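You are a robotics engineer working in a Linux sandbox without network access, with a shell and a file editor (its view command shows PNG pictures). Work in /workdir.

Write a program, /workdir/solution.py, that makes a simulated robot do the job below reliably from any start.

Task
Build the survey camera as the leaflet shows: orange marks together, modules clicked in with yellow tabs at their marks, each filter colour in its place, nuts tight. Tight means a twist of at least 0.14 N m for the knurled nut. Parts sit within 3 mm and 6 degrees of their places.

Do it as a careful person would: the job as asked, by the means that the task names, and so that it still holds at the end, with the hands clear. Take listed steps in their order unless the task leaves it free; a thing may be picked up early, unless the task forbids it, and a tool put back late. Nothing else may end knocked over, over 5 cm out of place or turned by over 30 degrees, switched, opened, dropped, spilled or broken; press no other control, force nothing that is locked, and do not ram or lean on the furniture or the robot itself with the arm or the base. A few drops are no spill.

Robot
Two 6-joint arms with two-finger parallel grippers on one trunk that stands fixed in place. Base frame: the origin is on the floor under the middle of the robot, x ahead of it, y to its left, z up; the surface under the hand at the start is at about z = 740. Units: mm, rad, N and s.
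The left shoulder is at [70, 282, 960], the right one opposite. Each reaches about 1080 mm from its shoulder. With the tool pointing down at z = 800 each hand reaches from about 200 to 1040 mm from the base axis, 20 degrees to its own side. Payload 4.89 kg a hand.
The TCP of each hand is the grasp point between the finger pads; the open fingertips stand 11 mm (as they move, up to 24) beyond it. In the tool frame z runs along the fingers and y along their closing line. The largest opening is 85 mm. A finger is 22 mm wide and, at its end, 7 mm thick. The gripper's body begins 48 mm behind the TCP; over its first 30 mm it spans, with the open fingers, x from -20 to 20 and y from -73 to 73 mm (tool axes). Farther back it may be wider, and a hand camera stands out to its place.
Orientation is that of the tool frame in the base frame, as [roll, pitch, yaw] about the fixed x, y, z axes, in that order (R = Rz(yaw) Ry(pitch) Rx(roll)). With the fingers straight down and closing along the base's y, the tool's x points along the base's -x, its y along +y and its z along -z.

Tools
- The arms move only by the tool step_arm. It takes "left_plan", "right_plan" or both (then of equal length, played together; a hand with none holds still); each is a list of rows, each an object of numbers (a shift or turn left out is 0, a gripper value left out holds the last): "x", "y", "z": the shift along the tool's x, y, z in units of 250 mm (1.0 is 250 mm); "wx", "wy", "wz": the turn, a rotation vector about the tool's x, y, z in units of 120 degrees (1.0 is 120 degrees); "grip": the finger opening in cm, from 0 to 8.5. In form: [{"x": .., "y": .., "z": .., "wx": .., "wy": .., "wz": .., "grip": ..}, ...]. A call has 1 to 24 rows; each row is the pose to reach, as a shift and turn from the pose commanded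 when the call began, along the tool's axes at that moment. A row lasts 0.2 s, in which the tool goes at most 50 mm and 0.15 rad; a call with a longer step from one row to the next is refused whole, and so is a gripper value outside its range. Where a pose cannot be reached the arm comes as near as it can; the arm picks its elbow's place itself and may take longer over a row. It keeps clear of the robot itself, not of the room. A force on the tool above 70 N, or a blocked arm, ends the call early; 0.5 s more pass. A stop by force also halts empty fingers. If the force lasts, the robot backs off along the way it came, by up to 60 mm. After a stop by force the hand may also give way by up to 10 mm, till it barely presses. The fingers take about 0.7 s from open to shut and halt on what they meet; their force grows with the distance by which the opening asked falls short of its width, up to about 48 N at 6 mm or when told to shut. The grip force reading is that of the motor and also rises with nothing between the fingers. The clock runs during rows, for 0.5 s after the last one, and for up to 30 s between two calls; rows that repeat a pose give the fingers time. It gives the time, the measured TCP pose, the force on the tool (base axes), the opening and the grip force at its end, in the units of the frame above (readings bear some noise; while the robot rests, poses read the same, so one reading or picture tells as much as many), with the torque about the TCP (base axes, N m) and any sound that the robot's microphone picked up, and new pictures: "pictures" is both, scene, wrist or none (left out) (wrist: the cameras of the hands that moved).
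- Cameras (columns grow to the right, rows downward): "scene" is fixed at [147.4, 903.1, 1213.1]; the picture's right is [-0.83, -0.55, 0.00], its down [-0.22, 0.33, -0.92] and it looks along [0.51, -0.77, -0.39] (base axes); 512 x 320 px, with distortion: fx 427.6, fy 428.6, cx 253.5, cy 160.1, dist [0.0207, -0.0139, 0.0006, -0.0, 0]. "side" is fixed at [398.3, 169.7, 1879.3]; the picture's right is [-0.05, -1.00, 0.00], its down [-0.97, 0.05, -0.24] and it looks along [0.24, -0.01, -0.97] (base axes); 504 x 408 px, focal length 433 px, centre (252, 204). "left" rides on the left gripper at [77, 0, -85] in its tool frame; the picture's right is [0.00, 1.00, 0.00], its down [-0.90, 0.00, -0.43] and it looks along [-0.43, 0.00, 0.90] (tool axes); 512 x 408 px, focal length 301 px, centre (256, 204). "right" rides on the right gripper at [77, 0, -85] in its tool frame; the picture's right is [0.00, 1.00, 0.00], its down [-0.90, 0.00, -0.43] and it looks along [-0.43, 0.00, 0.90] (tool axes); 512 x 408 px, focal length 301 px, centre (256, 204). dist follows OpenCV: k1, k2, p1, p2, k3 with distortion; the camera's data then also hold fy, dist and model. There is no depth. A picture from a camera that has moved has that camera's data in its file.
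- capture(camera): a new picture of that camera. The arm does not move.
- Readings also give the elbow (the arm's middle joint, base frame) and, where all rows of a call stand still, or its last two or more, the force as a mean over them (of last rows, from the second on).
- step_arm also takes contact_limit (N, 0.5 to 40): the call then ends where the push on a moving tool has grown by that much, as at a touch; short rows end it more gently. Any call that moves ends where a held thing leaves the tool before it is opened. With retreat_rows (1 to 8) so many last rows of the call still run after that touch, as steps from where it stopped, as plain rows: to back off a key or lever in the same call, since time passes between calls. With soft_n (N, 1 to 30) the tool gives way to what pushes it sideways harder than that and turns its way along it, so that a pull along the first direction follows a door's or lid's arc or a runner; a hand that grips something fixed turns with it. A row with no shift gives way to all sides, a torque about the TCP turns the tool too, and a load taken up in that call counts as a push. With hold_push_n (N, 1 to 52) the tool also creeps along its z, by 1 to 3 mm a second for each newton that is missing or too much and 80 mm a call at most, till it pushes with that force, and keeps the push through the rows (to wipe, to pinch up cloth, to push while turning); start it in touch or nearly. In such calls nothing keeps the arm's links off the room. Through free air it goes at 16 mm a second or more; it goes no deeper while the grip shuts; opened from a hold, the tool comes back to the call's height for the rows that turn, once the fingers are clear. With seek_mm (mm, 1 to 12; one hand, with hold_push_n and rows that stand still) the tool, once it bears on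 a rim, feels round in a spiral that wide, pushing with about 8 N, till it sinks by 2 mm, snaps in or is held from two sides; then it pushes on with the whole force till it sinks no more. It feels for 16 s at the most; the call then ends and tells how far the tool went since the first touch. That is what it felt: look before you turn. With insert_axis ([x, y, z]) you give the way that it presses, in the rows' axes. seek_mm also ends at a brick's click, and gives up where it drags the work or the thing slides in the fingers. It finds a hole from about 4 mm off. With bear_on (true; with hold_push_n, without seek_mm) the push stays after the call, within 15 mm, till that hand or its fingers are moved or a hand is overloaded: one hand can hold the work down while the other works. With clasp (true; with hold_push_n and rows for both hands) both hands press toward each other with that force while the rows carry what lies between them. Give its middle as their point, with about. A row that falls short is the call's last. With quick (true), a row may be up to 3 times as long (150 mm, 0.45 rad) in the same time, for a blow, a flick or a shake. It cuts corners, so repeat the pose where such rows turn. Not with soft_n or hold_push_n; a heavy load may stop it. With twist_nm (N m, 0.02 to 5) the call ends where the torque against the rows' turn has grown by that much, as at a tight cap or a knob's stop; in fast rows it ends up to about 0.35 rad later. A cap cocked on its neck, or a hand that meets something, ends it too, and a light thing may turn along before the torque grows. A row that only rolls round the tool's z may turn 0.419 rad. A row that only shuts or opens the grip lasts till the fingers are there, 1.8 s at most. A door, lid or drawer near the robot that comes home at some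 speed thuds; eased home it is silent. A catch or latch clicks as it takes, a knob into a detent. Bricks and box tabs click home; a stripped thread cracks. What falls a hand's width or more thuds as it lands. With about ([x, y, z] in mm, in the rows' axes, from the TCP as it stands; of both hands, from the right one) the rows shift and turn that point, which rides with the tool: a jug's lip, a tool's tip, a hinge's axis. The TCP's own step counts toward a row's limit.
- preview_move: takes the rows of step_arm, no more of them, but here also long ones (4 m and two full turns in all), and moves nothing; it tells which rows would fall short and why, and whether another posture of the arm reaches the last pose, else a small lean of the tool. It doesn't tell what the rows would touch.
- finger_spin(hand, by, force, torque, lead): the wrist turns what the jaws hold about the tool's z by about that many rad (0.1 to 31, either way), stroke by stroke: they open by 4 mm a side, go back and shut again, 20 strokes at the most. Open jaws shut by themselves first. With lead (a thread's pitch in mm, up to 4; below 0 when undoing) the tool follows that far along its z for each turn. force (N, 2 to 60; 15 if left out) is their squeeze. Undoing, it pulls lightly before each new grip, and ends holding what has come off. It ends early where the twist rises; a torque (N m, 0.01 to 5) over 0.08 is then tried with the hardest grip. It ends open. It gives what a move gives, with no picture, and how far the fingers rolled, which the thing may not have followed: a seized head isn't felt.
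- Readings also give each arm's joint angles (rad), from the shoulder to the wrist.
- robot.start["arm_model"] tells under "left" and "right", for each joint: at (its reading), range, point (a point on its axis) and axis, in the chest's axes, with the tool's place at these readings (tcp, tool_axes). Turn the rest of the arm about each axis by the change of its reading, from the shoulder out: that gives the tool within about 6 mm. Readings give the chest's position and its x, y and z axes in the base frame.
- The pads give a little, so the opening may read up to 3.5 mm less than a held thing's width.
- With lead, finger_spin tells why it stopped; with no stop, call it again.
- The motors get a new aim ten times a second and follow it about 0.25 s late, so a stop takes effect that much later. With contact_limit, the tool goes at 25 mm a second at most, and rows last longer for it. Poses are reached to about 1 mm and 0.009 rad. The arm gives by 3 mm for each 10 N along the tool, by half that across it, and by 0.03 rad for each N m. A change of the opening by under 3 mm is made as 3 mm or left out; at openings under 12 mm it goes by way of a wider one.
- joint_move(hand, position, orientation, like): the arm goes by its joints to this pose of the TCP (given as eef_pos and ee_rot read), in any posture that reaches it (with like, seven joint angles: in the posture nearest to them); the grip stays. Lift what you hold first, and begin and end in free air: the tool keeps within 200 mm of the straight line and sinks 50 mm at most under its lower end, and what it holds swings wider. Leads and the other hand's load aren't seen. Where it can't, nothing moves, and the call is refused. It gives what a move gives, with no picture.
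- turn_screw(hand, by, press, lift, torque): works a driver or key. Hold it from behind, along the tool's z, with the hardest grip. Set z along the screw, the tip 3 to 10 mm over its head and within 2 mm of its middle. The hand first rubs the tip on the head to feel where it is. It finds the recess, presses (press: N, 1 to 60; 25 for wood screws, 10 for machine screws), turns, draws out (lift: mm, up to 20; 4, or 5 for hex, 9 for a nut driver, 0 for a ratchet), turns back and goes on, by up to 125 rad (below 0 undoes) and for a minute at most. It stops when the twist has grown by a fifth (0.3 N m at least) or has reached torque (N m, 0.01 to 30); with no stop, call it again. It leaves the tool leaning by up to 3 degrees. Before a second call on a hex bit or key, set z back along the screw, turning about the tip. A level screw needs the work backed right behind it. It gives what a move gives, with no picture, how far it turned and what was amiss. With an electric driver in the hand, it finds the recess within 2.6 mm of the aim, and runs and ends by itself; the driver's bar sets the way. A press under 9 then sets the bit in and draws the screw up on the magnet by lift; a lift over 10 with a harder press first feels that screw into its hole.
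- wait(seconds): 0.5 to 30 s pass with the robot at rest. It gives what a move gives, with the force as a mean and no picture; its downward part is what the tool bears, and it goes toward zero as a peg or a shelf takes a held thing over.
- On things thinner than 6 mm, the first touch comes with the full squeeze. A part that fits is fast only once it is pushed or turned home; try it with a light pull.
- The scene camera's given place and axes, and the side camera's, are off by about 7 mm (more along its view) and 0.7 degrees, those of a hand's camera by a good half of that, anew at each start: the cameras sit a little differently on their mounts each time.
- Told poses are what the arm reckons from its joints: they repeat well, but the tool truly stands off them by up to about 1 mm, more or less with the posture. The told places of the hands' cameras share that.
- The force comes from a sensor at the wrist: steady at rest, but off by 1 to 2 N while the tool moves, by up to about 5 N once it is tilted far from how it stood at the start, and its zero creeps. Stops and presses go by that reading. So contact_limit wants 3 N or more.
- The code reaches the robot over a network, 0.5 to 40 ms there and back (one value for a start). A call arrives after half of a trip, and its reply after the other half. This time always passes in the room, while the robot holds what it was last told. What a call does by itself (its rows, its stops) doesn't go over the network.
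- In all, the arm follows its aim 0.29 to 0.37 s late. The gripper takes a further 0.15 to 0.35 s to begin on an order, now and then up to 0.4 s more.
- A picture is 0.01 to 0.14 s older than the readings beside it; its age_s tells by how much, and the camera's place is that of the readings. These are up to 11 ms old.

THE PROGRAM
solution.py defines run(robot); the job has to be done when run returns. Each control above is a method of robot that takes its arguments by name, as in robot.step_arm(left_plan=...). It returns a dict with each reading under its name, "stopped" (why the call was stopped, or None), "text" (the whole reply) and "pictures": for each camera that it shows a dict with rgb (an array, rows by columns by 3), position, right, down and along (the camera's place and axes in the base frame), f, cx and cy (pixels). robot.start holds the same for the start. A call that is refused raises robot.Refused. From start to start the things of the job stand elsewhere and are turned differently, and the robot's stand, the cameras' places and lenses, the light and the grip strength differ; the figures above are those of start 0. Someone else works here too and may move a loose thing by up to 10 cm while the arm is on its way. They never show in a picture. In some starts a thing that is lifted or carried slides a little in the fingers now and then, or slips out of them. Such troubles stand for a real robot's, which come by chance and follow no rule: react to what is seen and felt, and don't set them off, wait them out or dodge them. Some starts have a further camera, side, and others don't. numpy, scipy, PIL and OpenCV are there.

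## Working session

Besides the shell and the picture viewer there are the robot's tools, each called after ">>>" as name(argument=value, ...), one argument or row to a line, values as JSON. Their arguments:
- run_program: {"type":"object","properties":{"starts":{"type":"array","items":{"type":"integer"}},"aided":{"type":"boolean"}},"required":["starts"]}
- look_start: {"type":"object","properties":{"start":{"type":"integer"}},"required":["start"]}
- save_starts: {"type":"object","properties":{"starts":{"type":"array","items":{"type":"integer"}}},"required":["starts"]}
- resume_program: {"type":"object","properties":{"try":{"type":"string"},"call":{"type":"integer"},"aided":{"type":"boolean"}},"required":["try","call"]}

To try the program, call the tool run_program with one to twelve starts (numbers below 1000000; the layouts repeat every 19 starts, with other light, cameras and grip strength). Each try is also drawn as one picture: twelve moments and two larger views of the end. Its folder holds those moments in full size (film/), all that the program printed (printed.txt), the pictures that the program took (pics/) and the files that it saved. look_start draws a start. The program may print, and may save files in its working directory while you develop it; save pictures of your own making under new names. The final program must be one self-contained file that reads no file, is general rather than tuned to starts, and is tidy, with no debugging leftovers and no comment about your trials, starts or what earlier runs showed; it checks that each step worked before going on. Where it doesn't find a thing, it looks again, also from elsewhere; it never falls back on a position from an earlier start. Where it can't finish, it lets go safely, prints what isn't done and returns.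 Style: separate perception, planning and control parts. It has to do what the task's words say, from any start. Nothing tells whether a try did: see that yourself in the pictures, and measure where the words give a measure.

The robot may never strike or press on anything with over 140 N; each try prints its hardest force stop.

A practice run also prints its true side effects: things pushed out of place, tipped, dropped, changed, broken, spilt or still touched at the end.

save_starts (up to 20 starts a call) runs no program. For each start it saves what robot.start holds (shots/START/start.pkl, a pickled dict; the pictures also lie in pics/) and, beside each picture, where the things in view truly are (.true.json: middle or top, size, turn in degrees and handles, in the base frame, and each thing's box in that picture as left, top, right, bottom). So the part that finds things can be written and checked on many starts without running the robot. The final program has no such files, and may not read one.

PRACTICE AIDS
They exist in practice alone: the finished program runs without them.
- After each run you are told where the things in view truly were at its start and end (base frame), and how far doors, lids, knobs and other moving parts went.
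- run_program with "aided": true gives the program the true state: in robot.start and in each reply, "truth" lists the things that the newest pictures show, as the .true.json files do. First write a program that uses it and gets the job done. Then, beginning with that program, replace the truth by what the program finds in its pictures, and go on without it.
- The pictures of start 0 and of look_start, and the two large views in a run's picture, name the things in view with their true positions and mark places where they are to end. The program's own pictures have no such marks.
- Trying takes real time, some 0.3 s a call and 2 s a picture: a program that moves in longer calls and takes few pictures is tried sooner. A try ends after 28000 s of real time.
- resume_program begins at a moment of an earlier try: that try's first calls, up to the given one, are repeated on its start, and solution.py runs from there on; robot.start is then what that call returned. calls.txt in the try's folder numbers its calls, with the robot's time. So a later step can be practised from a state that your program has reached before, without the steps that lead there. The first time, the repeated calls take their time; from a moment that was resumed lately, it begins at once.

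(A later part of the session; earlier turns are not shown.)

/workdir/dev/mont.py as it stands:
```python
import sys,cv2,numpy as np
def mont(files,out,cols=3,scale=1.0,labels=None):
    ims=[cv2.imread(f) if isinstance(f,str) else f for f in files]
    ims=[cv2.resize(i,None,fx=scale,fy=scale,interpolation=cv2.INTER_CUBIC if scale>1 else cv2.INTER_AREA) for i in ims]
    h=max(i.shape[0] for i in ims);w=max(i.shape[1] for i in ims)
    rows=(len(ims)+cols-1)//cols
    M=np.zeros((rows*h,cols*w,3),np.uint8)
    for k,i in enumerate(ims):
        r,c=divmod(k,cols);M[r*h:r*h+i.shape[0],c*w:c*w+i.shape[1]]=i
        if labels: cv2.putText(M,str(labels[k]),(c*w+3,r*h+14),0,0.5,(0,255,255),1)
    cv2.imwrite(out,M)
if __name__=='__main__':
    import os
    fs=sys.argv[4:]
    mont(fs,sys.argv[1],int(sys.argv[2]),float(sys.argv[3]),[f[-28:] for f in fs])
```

View /workdir/v/c.png

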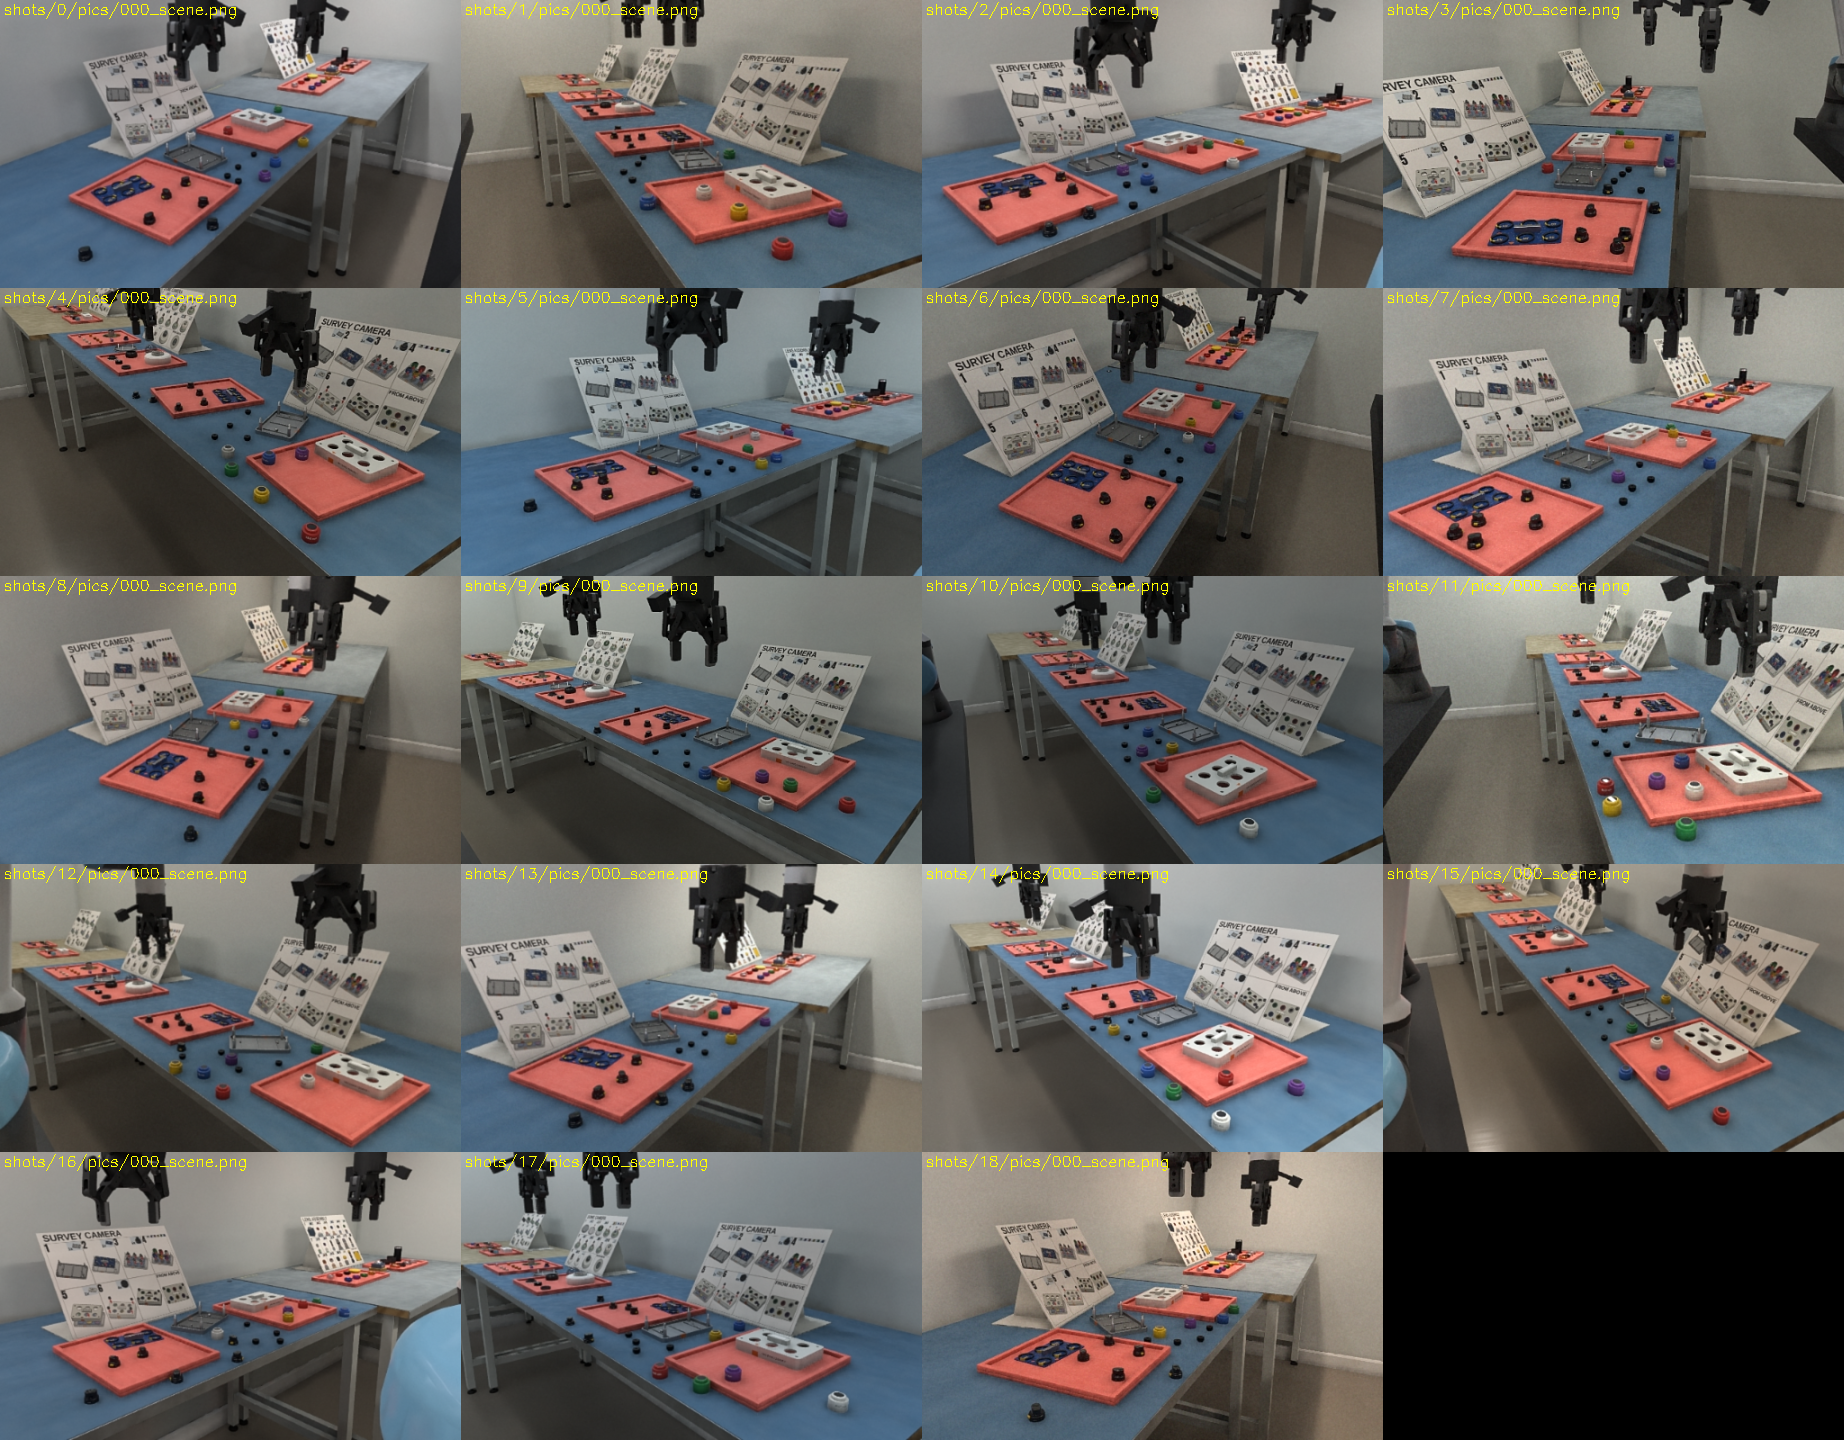

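```bash
cd /workdir; cat > dev/base.py <<'E'
import numpy as np, cv2, pickle, json
from scipy.spatial.transform import Rotation as Rot
CAM_P=np.array([77.,0,-85]); 
def rz(a): return Rot.from_euler('z',a).as_matrix()
def ry(a): return Rot.from_euler('y',a).as_matrix()
def rx(a): return Rot.from_euler('x',a).as_matrix()
DOWN=np.diag([-1.,1,-1])
def down(yaw=0,pitch=0): return rz(yaw)@ry(pitch)@DOWN
class Arm:
    def __init__(s,robot,hand,state):
        s.r=robot;s.h=hand;s.st=state; s.sync()
    def meas(s):
        d=s.st['last']; return np.array(d[s.h+'_eef_pos'],float),Rot.from_euler('xyz',d[s.h+'_ee_rot']).as_matrix()
    def sync(s): s.p,s.R=s.meas()
    def row(s,p,R,grip=None):
        d=s.R.T@(np.asarray(p)-s.p)/250; w=Rot.from_matrix(s.R.T@R).as_rotvec()/np.radians(120)
        r=dict(x=d[0],y=d[1],z=d[2],wx=w[0],wy=w[1],wz=w[2])
        if grip is not None: r['grip']=grip/10
        return {k:float(v) for k,v in r.items()}
    def move(s,p=None,R=None,grip=None,step=45,hold=0,**kw):
        p=s.p if p is None else np.asarray(p,float); R=s.R if R is None else R
        w=Rot.from_matrix(s.R.T@R).as_rotvec()
        n=max(1,int(np.ceil(np.linalg.norm(p-s.p)/step)),int(np.ceil(np.linalg.norm(w)/0.14)))
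        P=[(s.p+(p-s.p)*k/n,s.R@Rot.from_rotvec(w*k/n).as_matrix()) for k in range(1,n+1)]+[(p,R)]*hold
        while P:
            c,P=P[:24],P[24:]
            d=s.r.step_arm(**{s.h+'_plan':[s.row(a,b,grip) for a,b in c]},**kw)
            s.st['last']=d; s.p,s.R=c[-1]
            if d['stopped']:
                print('stopped',d['stopped']); s.sync(); break
        return d
    def look(s,target,dist,R,name=None,**kw):
        al=R@np.array([-0.4307,0,0.9025]); c=np.asarray(target)-al*dist
        s.move(c-R@CAM_P,R,hold=1,**kw)
        return s.snap(name)
    def snap(s,name=None):
        d=s.r.capture(camera=s.h)
        pic=d['pictures'][s.h]
        if name: pickle.dump(dict(pic=pic,truth=d.get('truth'),read={k:v for k,v in s.st['last'].items() if k not in('pictures',)}),open(name+'.pkl','wb'))
        return pic
E
cat dev/base.py > solution.py; cat >> solution.py <<'E'
def run(robot):
    st={'last':robot.start}
    L=Arm(robot,'left',st);Rr=Arm(robot,'right',st)
    print(robot.start['truth'])
    d=robot.capture(camera='left'); print({k:v for k,v in d.items() if k!='pictures'})
    d=Rr.move([600,-250,1050]); print(d['text'])
    # leaflet
    Rr.look([1010,-20,850],300,down(0,-0.6),'leaf0')
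    print(st['last']['text'])
    for i,(y,z,x) in enumerate([(100,900,1040),(-20,900,1040),(-140,900,1040),(-140,810,980),(-20,810,980),(100,810,980)]):
        Rr.look([x,y,z],190,down(0,-0.55),'leaf%d'%(i+1))
    Rr.move([700,-200,1000],down())
    Rr.look([770,-214,770],200,down(0,0.2),'cover')
    Rr.look([803,-76,760],130,down(),'cup')
    Rr.move([600,-250,1050],down())
    L.look([784,125,760],200,down(0,0.2),'chassis')
    L.look([816,364,755],170,down(0,0.2),'board')
    L.look([703,300,755],140,down(0,0),'mod')
    L.look([640,150,750],140,down(0,0),'nut')
E
```

```text
(no output)
```

>>> run_program(
  starts=[0],
  aided=true,
)

```text
start 0: the program ran to its end; ended at 32 s after 30 calls; force stops 0; side effects: none; picture: runs/002_start0/film.png
truly, at the start (base frame, mm): camera chassis middle [784.0, 125.0, 763.0], turned 170.0 degrees; sensor board middle [816.0, 364.0, 755.0], turned 75.0 degrees; filter cup middle [572.0, 38.0, 752.0], turned -8.0 degrees; filter cup middle [775.0, -384.0, 752.0], turned 143.0 degrees; filter cup middle [563.0, -130.0, 752.0], turned 75.0 degrees; filter cup middle [803.0, -76.0, 760.0], turned 170.0 degrees; filter cup middle [558.0, 125.0, 752.0], turned -120.0 degrees; filter cup middle [891.0, 8.0, 752.0], turned -91.0 degrees; camera cover middle [770.0, -214.0, 766.0], turned -10.0 degrees; sensor module middle [666.0, 429.0, 758.0], turned 168.0 degrees; sensor module middle [703.0, 335.0, 758.0], turned -105.0 degrees; sensor module middle [703.0, 265.0, 758.0], turned -30.0 degrees; sensor module middle [695.0, 567.0, 750.0], turned 143.0 degrees; sensor module middle [550.0, 366.0, 750.0], turned 128.0 degrees; sensor module middle [609.0, 318.0, 758.0], turned 118.0 degrees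; knurled nut middle [604.0, 179.0, 746.0], turned 145.0 degrees
truly, at the end (base frame, mm): camera chassis middle [784.0, 125.0, 763.0], turned 170.0 degrees; sensor board middle [816.0, 364.0, 755.0], turned 75.0 degrees; filter cup middle [572.0, 38.0, 752.0], turned -8.0 degrees; filter cup middle [775.0, -384.0, 752.0], turned 143.0 degrees; filter cup middle [563.0, -130.0, 752.0], turned 75.0 degrees; filter cup middle [803.0, -76.0, 760.0], turned 170.0 degrees; filter cup middle [558.0, 125.0, 752.0], turned -120.0 degrees; filter cup middle [891.0, 8.0, 752.0], turned -91.0 degrees; camera cover middle [770.0, -214.0, 766.0], turned -10.0 degrees; sensor module middle [666.0, 429.0, 758.0], turned 168.0 degrees; sensor module middle [703.0, 335.0, 758.0], turned -105.0 degrees; sensor module middle [703.0, 265.0, 758.0], turned -30.0 degrees; sensor module middle [695.0, 567.0, 750.0], turned 143.0 degrees; sensor module middle [550.0, 366.0, 750.0], turned 128.0 degrees; sensor module middle [609.0, 318.0, 758.0], turned 118.0 degrees; knurled nut middle [604.0, 179.0, 746.0], turned 145.0 degrees
ensor module', 'centre': [666.0, 429.0, 758.0], 'size': [25.0, 25.0, 20.0], 'yaw': 168.0, 'tilt': 0, 'foot_top_z': [748.0, 768.0]}, {'name': 'sensor module', 'centre': [703.0, 335.0, 758.0], 'size': [25.0, 25.0, 20.0], 'yaw': -105.0, 'tilt': 0, 'foot_top_z': [748.0, 768.0]}, {'name': 'sensor module', 'centre': [703.0, 265.0, 758.0], 'size': [25.0, 25.0, 20.0], 'yaw': -30.0, 'tilt': 0, 'foot_top_z': [748.0, 768.0]}, {'name': 'sensor module', 'centre': [695.0, 567.0, 750.0], 'size': [25.0, 25.0, 20.0], 'yaw': 143.0, 'tilt': 0, 'foot_top_z': [740.0, 760.0]}, {'name': 'sensor module', 'centre': [550.0, 366.0, 750.0], 'size': [25.0, 25.0, 20.0], 'yaw': 128.0, 'tilt':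 0, 'foot_top_z': [740.0, 760.0]}, {'name': 'sensor module', 'centre': [609.0, 318.0, 758.0], 'size': [25.0, 25.0, 20.0], 'yaw': 118.0, 'tilt': 0, 'foot_top_z': [748.0, 768.0]}, {'name': 'knurled nut', 'centre': [604.0, 179.0, 746.0], 'size': [17.0, 17.0, 12.0], 'yaw': 145.0, 'tilt': 0, 'foot_top_z': [740.0, 752.0]}]}
clock: 1.5
left_eef_pos: [599.1, 322.9, 1054.1]
left_ee_rot: [-3.14, 0.002, 3.14]
left_force: [-0.1, 0.1, -0.2]
left_moment: [0.0, -0.02, 0.0]
left_finger_gap: 85.2
left_finger_force: 0.0
left_joint angles: [-0.07, 0.113, 0.0, 1.679, 1.794, 1.569, -0.072]
left_elbow: [109.0, 416.0, 1382.0]
right_eef_pos: [599.7, -249.9, 1050.2]
right_ee_rot: [3.135, 0.002, -3.14]
right_force: [0.3, 0.8, 0.1]
right_moment: [-0.12, 0.06, 0.01]
right_finger_gap: 85.2
right_finger_force: 0.1
right_joint angles: [0.063, 0.157, 0.0, 1.639, 1.798, 1.564, 0.061]
right_elbow: [126.1, -408.9, 1380.0]
right joints allow a turn about the tool's z of: [2.967, -2.967]
chest position: [-0.2, -0.0, 959.8]
chest axes: [[1.0, -0.0001, 0.0], [0.0001, 1.0, 0.0], [0.0, 0.0, 1.0]]
clock: 3.9
left_eef_pos: [598.9, 323.1, 1054.2]
left_ee_rot: [3.141, 0.002, 3.14]
left_force: [-0.2, 0.1, 0.3]
left_moment: [0.0, -0.03, 0.0]
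left_finger_gap: 85.2
left_finger_force: 0.1
left_joint angles: [-0.07, 0.113, 0.0, 1.679, 1.794, 1.571, -0.072]
left_elbow: [109.0, 416.0, 1382.0]
right_eef_pos: [861.4, -19.6, 972.8]
right_ee_rot: [3.14, 0.598, 3.138]
right_force: [-0.6, -1.4, 0.0]
right_moment: [0.15, -0.09, 0.14]
right_finger_gap: 85.2
right_finger_force: 0.1
right_joint angles: [0.368, 0.82, 0.0, 1.091, 2.478, 1.777, 0.312]
right_elbow: [346.8, -301.1, 1249.9]
right joints allow a turn about the tool's z of: [2.618, -3.316]
chest position: [-0.2, -0.0, 959.8]
chest axes: [[1.0, 0.0001, 0.0], [-0.0001, 1.0, 0.0001], [0.0, -0.0001, 1.0]]
```

```bash
cd /workdir; ls -R runs/002_start0 | head -80; cat runs/002_start0/calls.txt | cut -c1-200| head -20; grep -n "stopped" runs/002_start0/printed.txt | cut -c1-300
```

```text
runs/002_start0:
board.pkl
calls.txt
chassis.pkl
cover.pkl
cup.pkl
film
film.png
leaf0.pkl
leaf1.pkl
leaf2.pkl
leaf3.pkl
leaf4.pkl
leaf5.pkl
leaf6.pkl
mod.pkl
nut.pkl
pics
printed.txt
solution.py

runs/002_start0/film:
00_0s.png
01_5s.png
02_5s.png
03_11s.png
04_11s.png
05_17s.png
06_17s.png
07_23s.png
08_23s.png
09_29s.png
10_29s.png
11_32s.png

runs/002_start0/pics:
000_left.json
000_left.png
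000_right.json
000_right.png
000_scene.json
000_scene.png
000_side.json
000_side.png
001_left.json
001_left.png
004_right.json
004_right.png
007_right.json
007_right.png
009_right.json
009_right.png
011_right.json
011_right.png
013_right.json
013_right.png
016_right.json
016_right.png
018_right.json
018_right.png
022_right.json
022_right.png
024_right.json
024_right.png
028_left.json
028_left.png
031_left.json
031_left.png
033_left.json
033_left.png
035_left.json
035_left.png
1 0.0 s capture
2 1.5 s step_arm
3 3.9 s step_arm
4 3.9 s capture
5 5.5 s step_arm
6 5.5 s capture
7 7.1 s step_arm
8 7.1 s capture
9 8.6 s step_arm
10 8.6 s capture
11 10.0 s step_arm
12 10.0 s capture
13 11.5 s step_arm
14 11.5 s capture
15 13.8 s step_arm
16 13.8 s capture
17 17.2 s step_arm
18 18.8 s step_arm
19 18.8 s capture
20 20.5 s step_arm
2:{'stopped': None, 'text': 'taken', 'taken': '', 'truth': [{'name': 'camera chassis', 'centre': [784.0, 125.0, 763.0], 'size': [166.0, 106.0, 46.0], 'yaw': 170.0, 'tilt': 0, 'foot_top_z': [740.0, 786.0]}, {'name': 'sensor board', 'centre': [816.0, 364.0, 755.0], 'size': [128.0, 86.0, 14.0], 'yaw': 
```

```bash
cd /workdir; R=runs/002_start0/pics; python3 dev/mont.py v/a.png 2 1.8 $R/004_right.png $R/007_right.png $R/009_right.png $R/011_right.png;  python3 dev/mont.py v/b.png 2 1.8 $R/013_right.png $R/016_right.png $R/018_right.png $R/022_right.png; python3 dev/mont.py v/c.png 2 1.8 $R/024_right.png $R/028_left.png $R/031_left.png $R/033_left.png $R/035_left.png
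```

```text
(no output)
```

View /workdir/v/a.png

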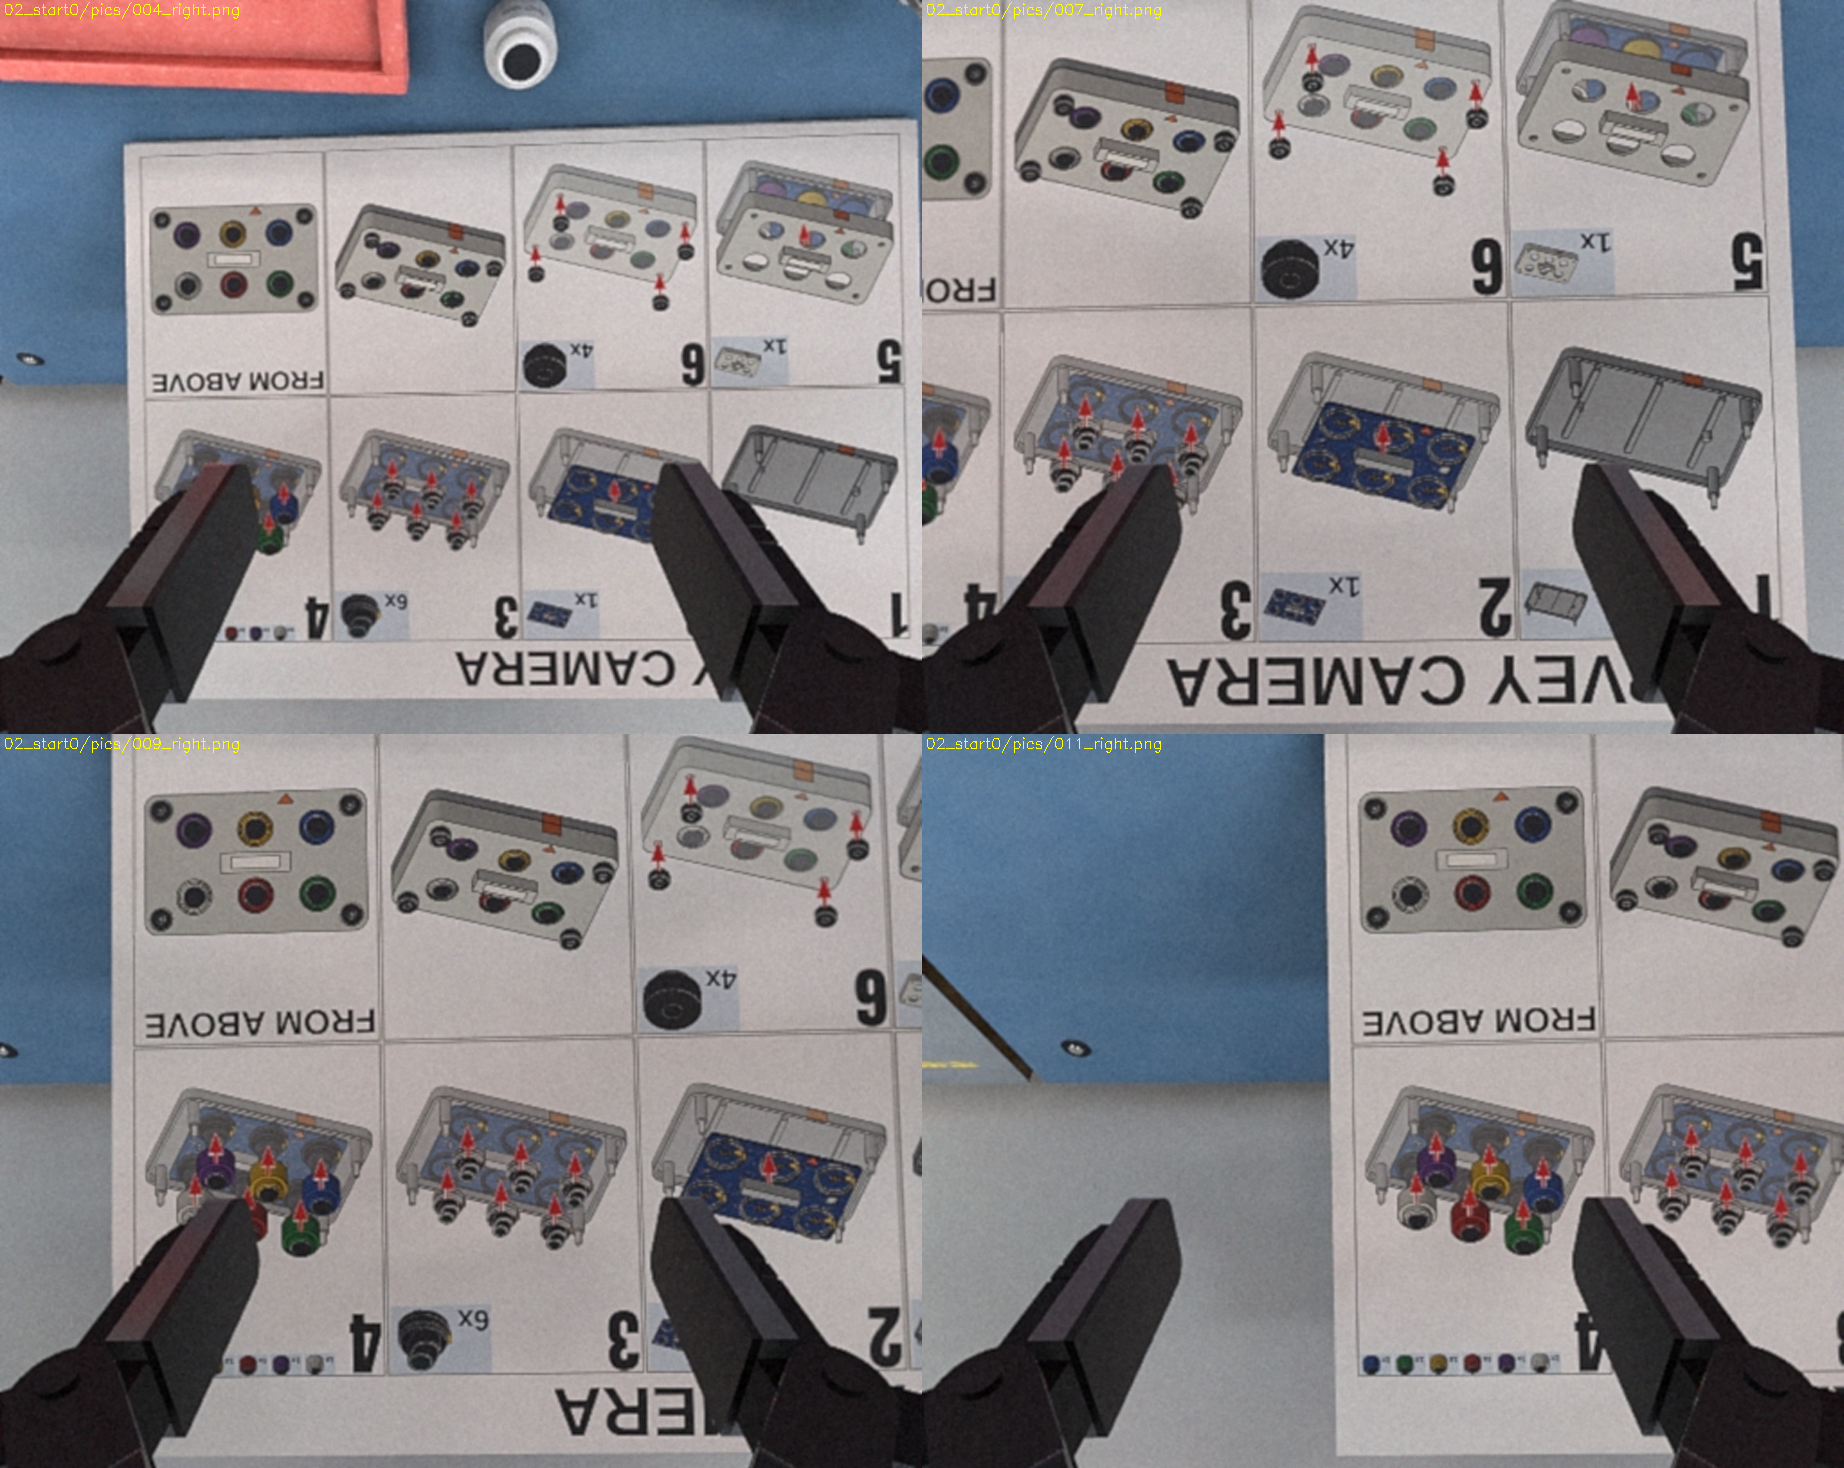

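View /workdir/v/c.png

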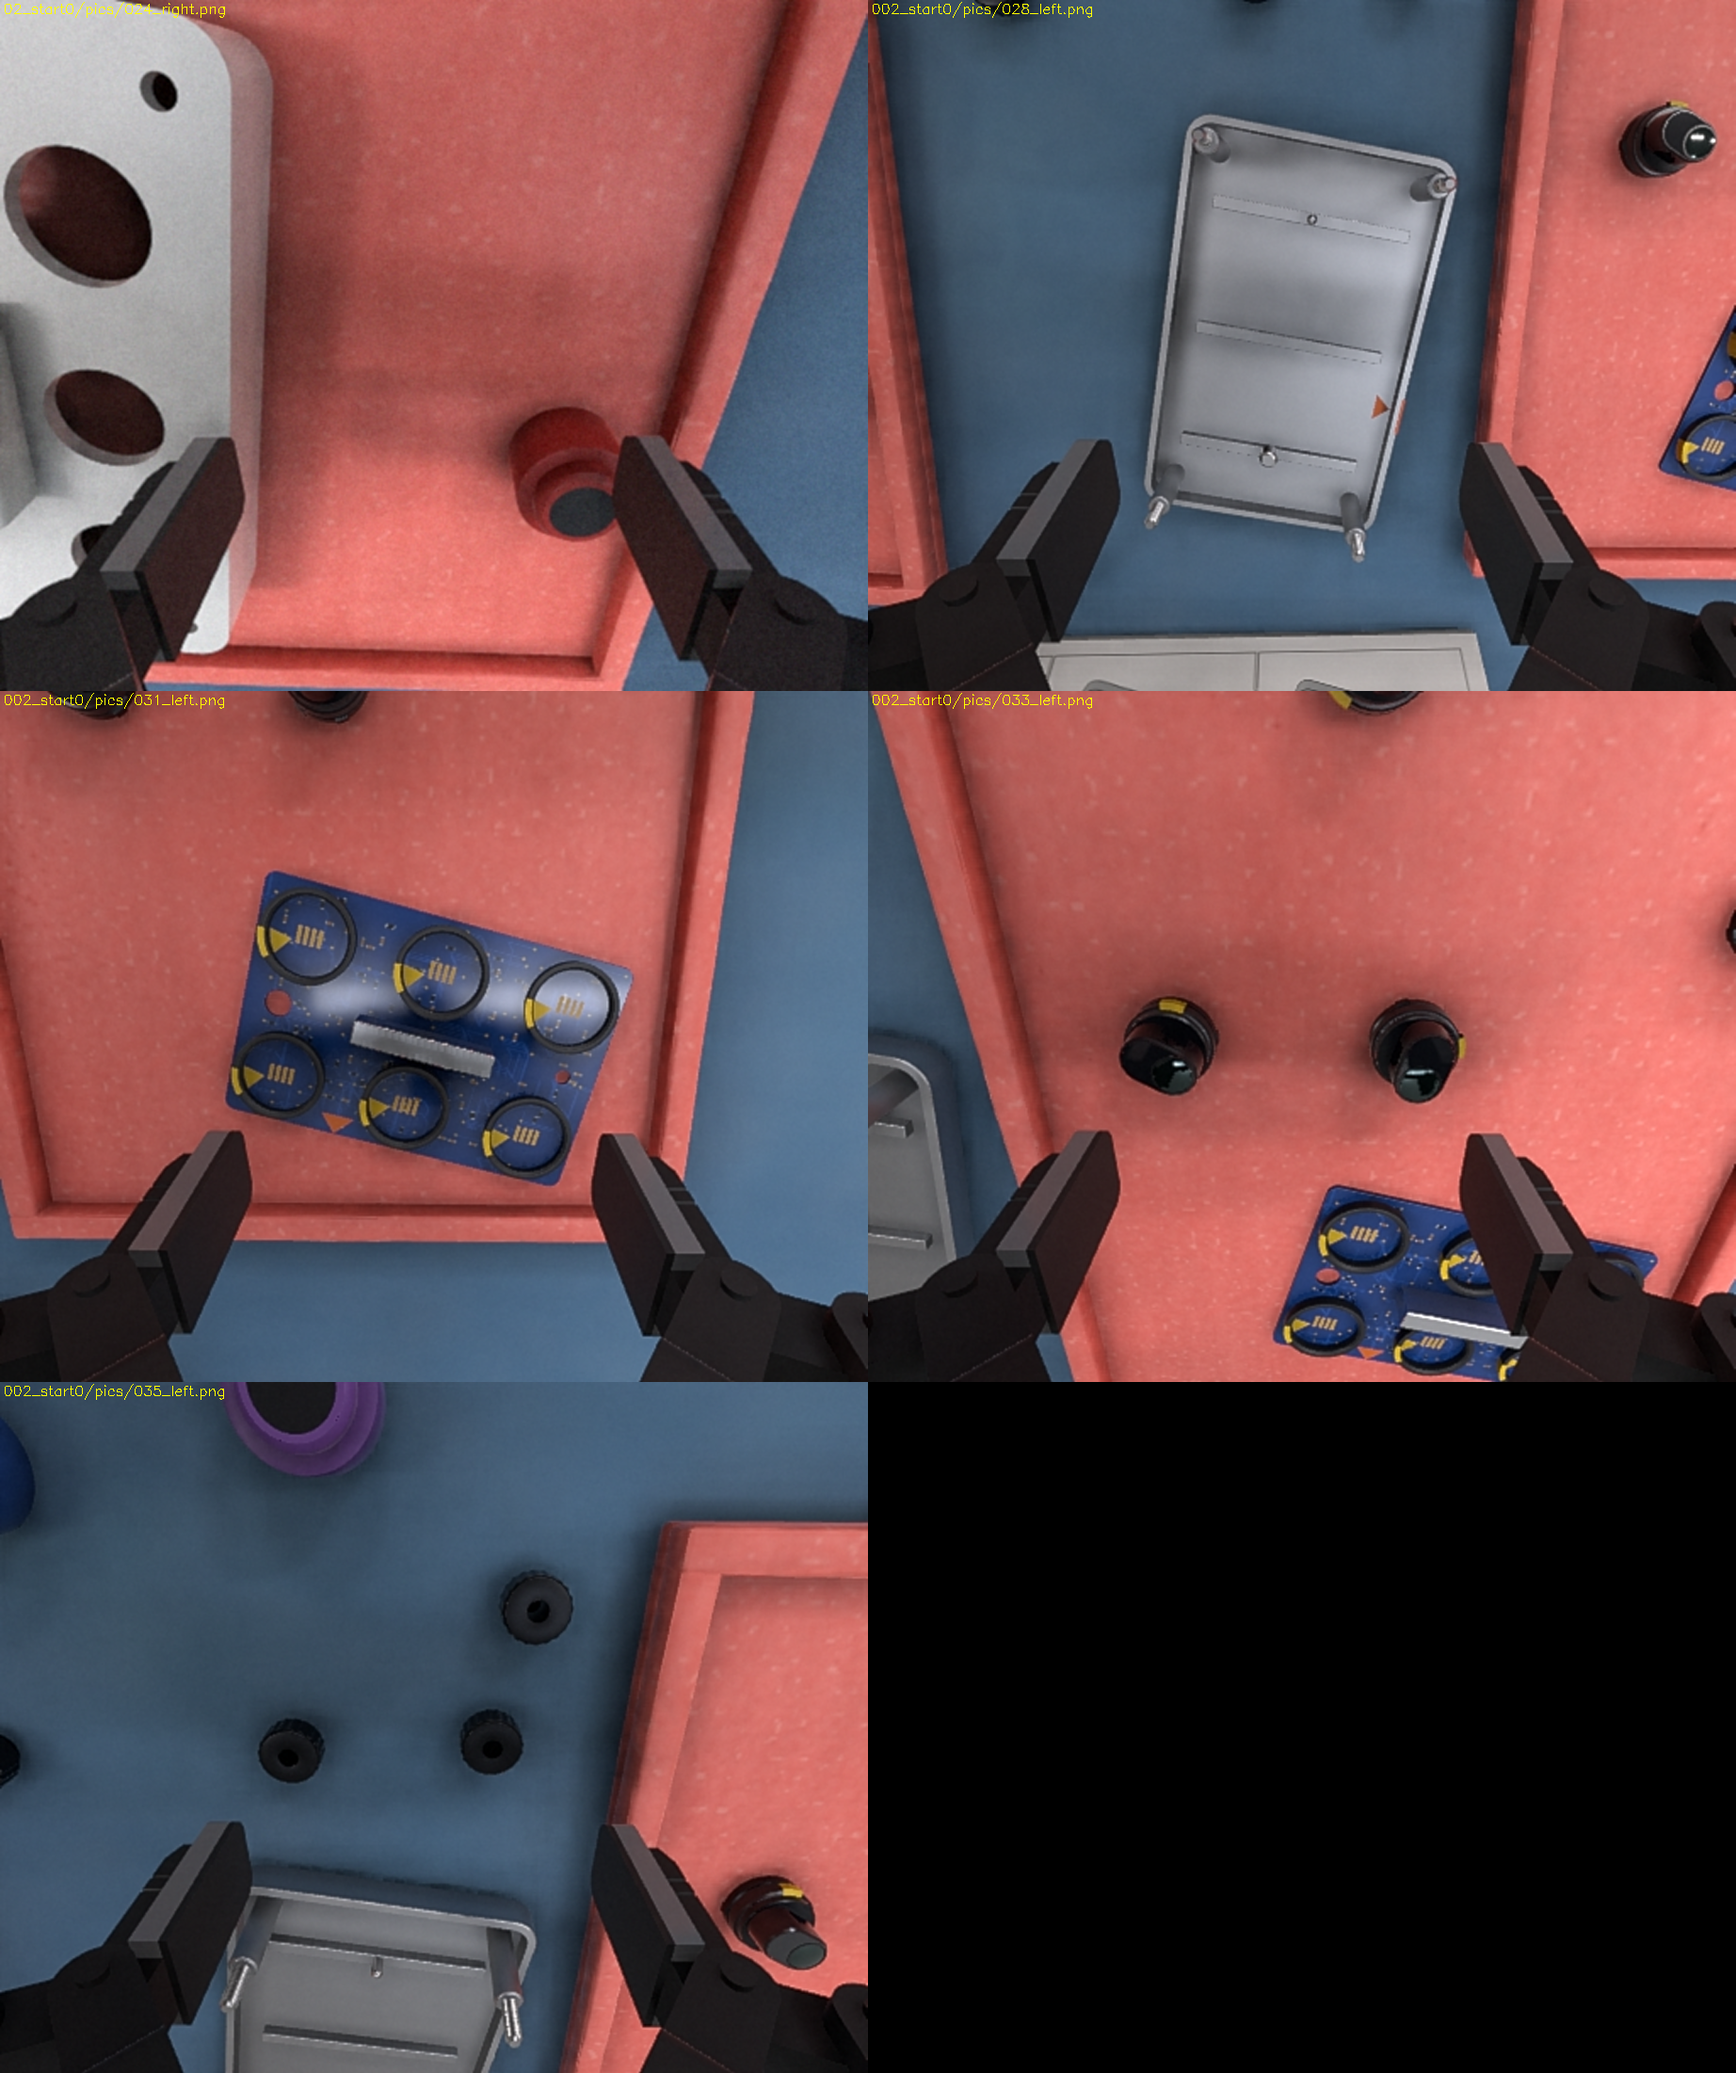

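```bash
cd /workdir; python3 - <<'E'
import cv2,sys
sys.path.insert(0,'dev')
from mont import mont
R='runs/002_start0/pics/'
mont([cv2.imread(R+f)[::-1,::-1] for f in ['013_right.png','016_right.png','018_right.png','022_right.png']],'v/a.png',2,1.8)
# leaflet crops from scene pictures
import pickle,numpy as np
ims=[]
for s in range(19):
    d=pickle.load(open(f'shots/{s}/start.pkl','rb'))
    p=d['pictures']['side']
    import json
    T=json.load(open(f'shots/{s}/pics/000_side.true.json'))['things']
    # ortho render on a slanted plane
    cov=[t for t in T if t['name']=='sensor board']
    x0=(cov[0]['centre'][0] if cov else 850)+90
    u,v=np.meshgrid(np.arange(350,-350,-1.5),np.arange(330,-60,-1.5))
    P=np.stack([x0+v*0.55,u,740+v*0.83],-1)-p['position']
    z=P@p['along'];mx=p['cx']+p['f']*(P@p['right'])/z;my=p['cy']+p['f']*(P@p['down'])/z
    ims.append(cv2.remap(p['rgb'][...,::-1].copy(),mx.astype('f4'),my.astype('f4'),cv2.INTER_CUBIC))
mont(ims,'v/b.png',4,1,list(range(19)))
E
```

```text
(no output)
```

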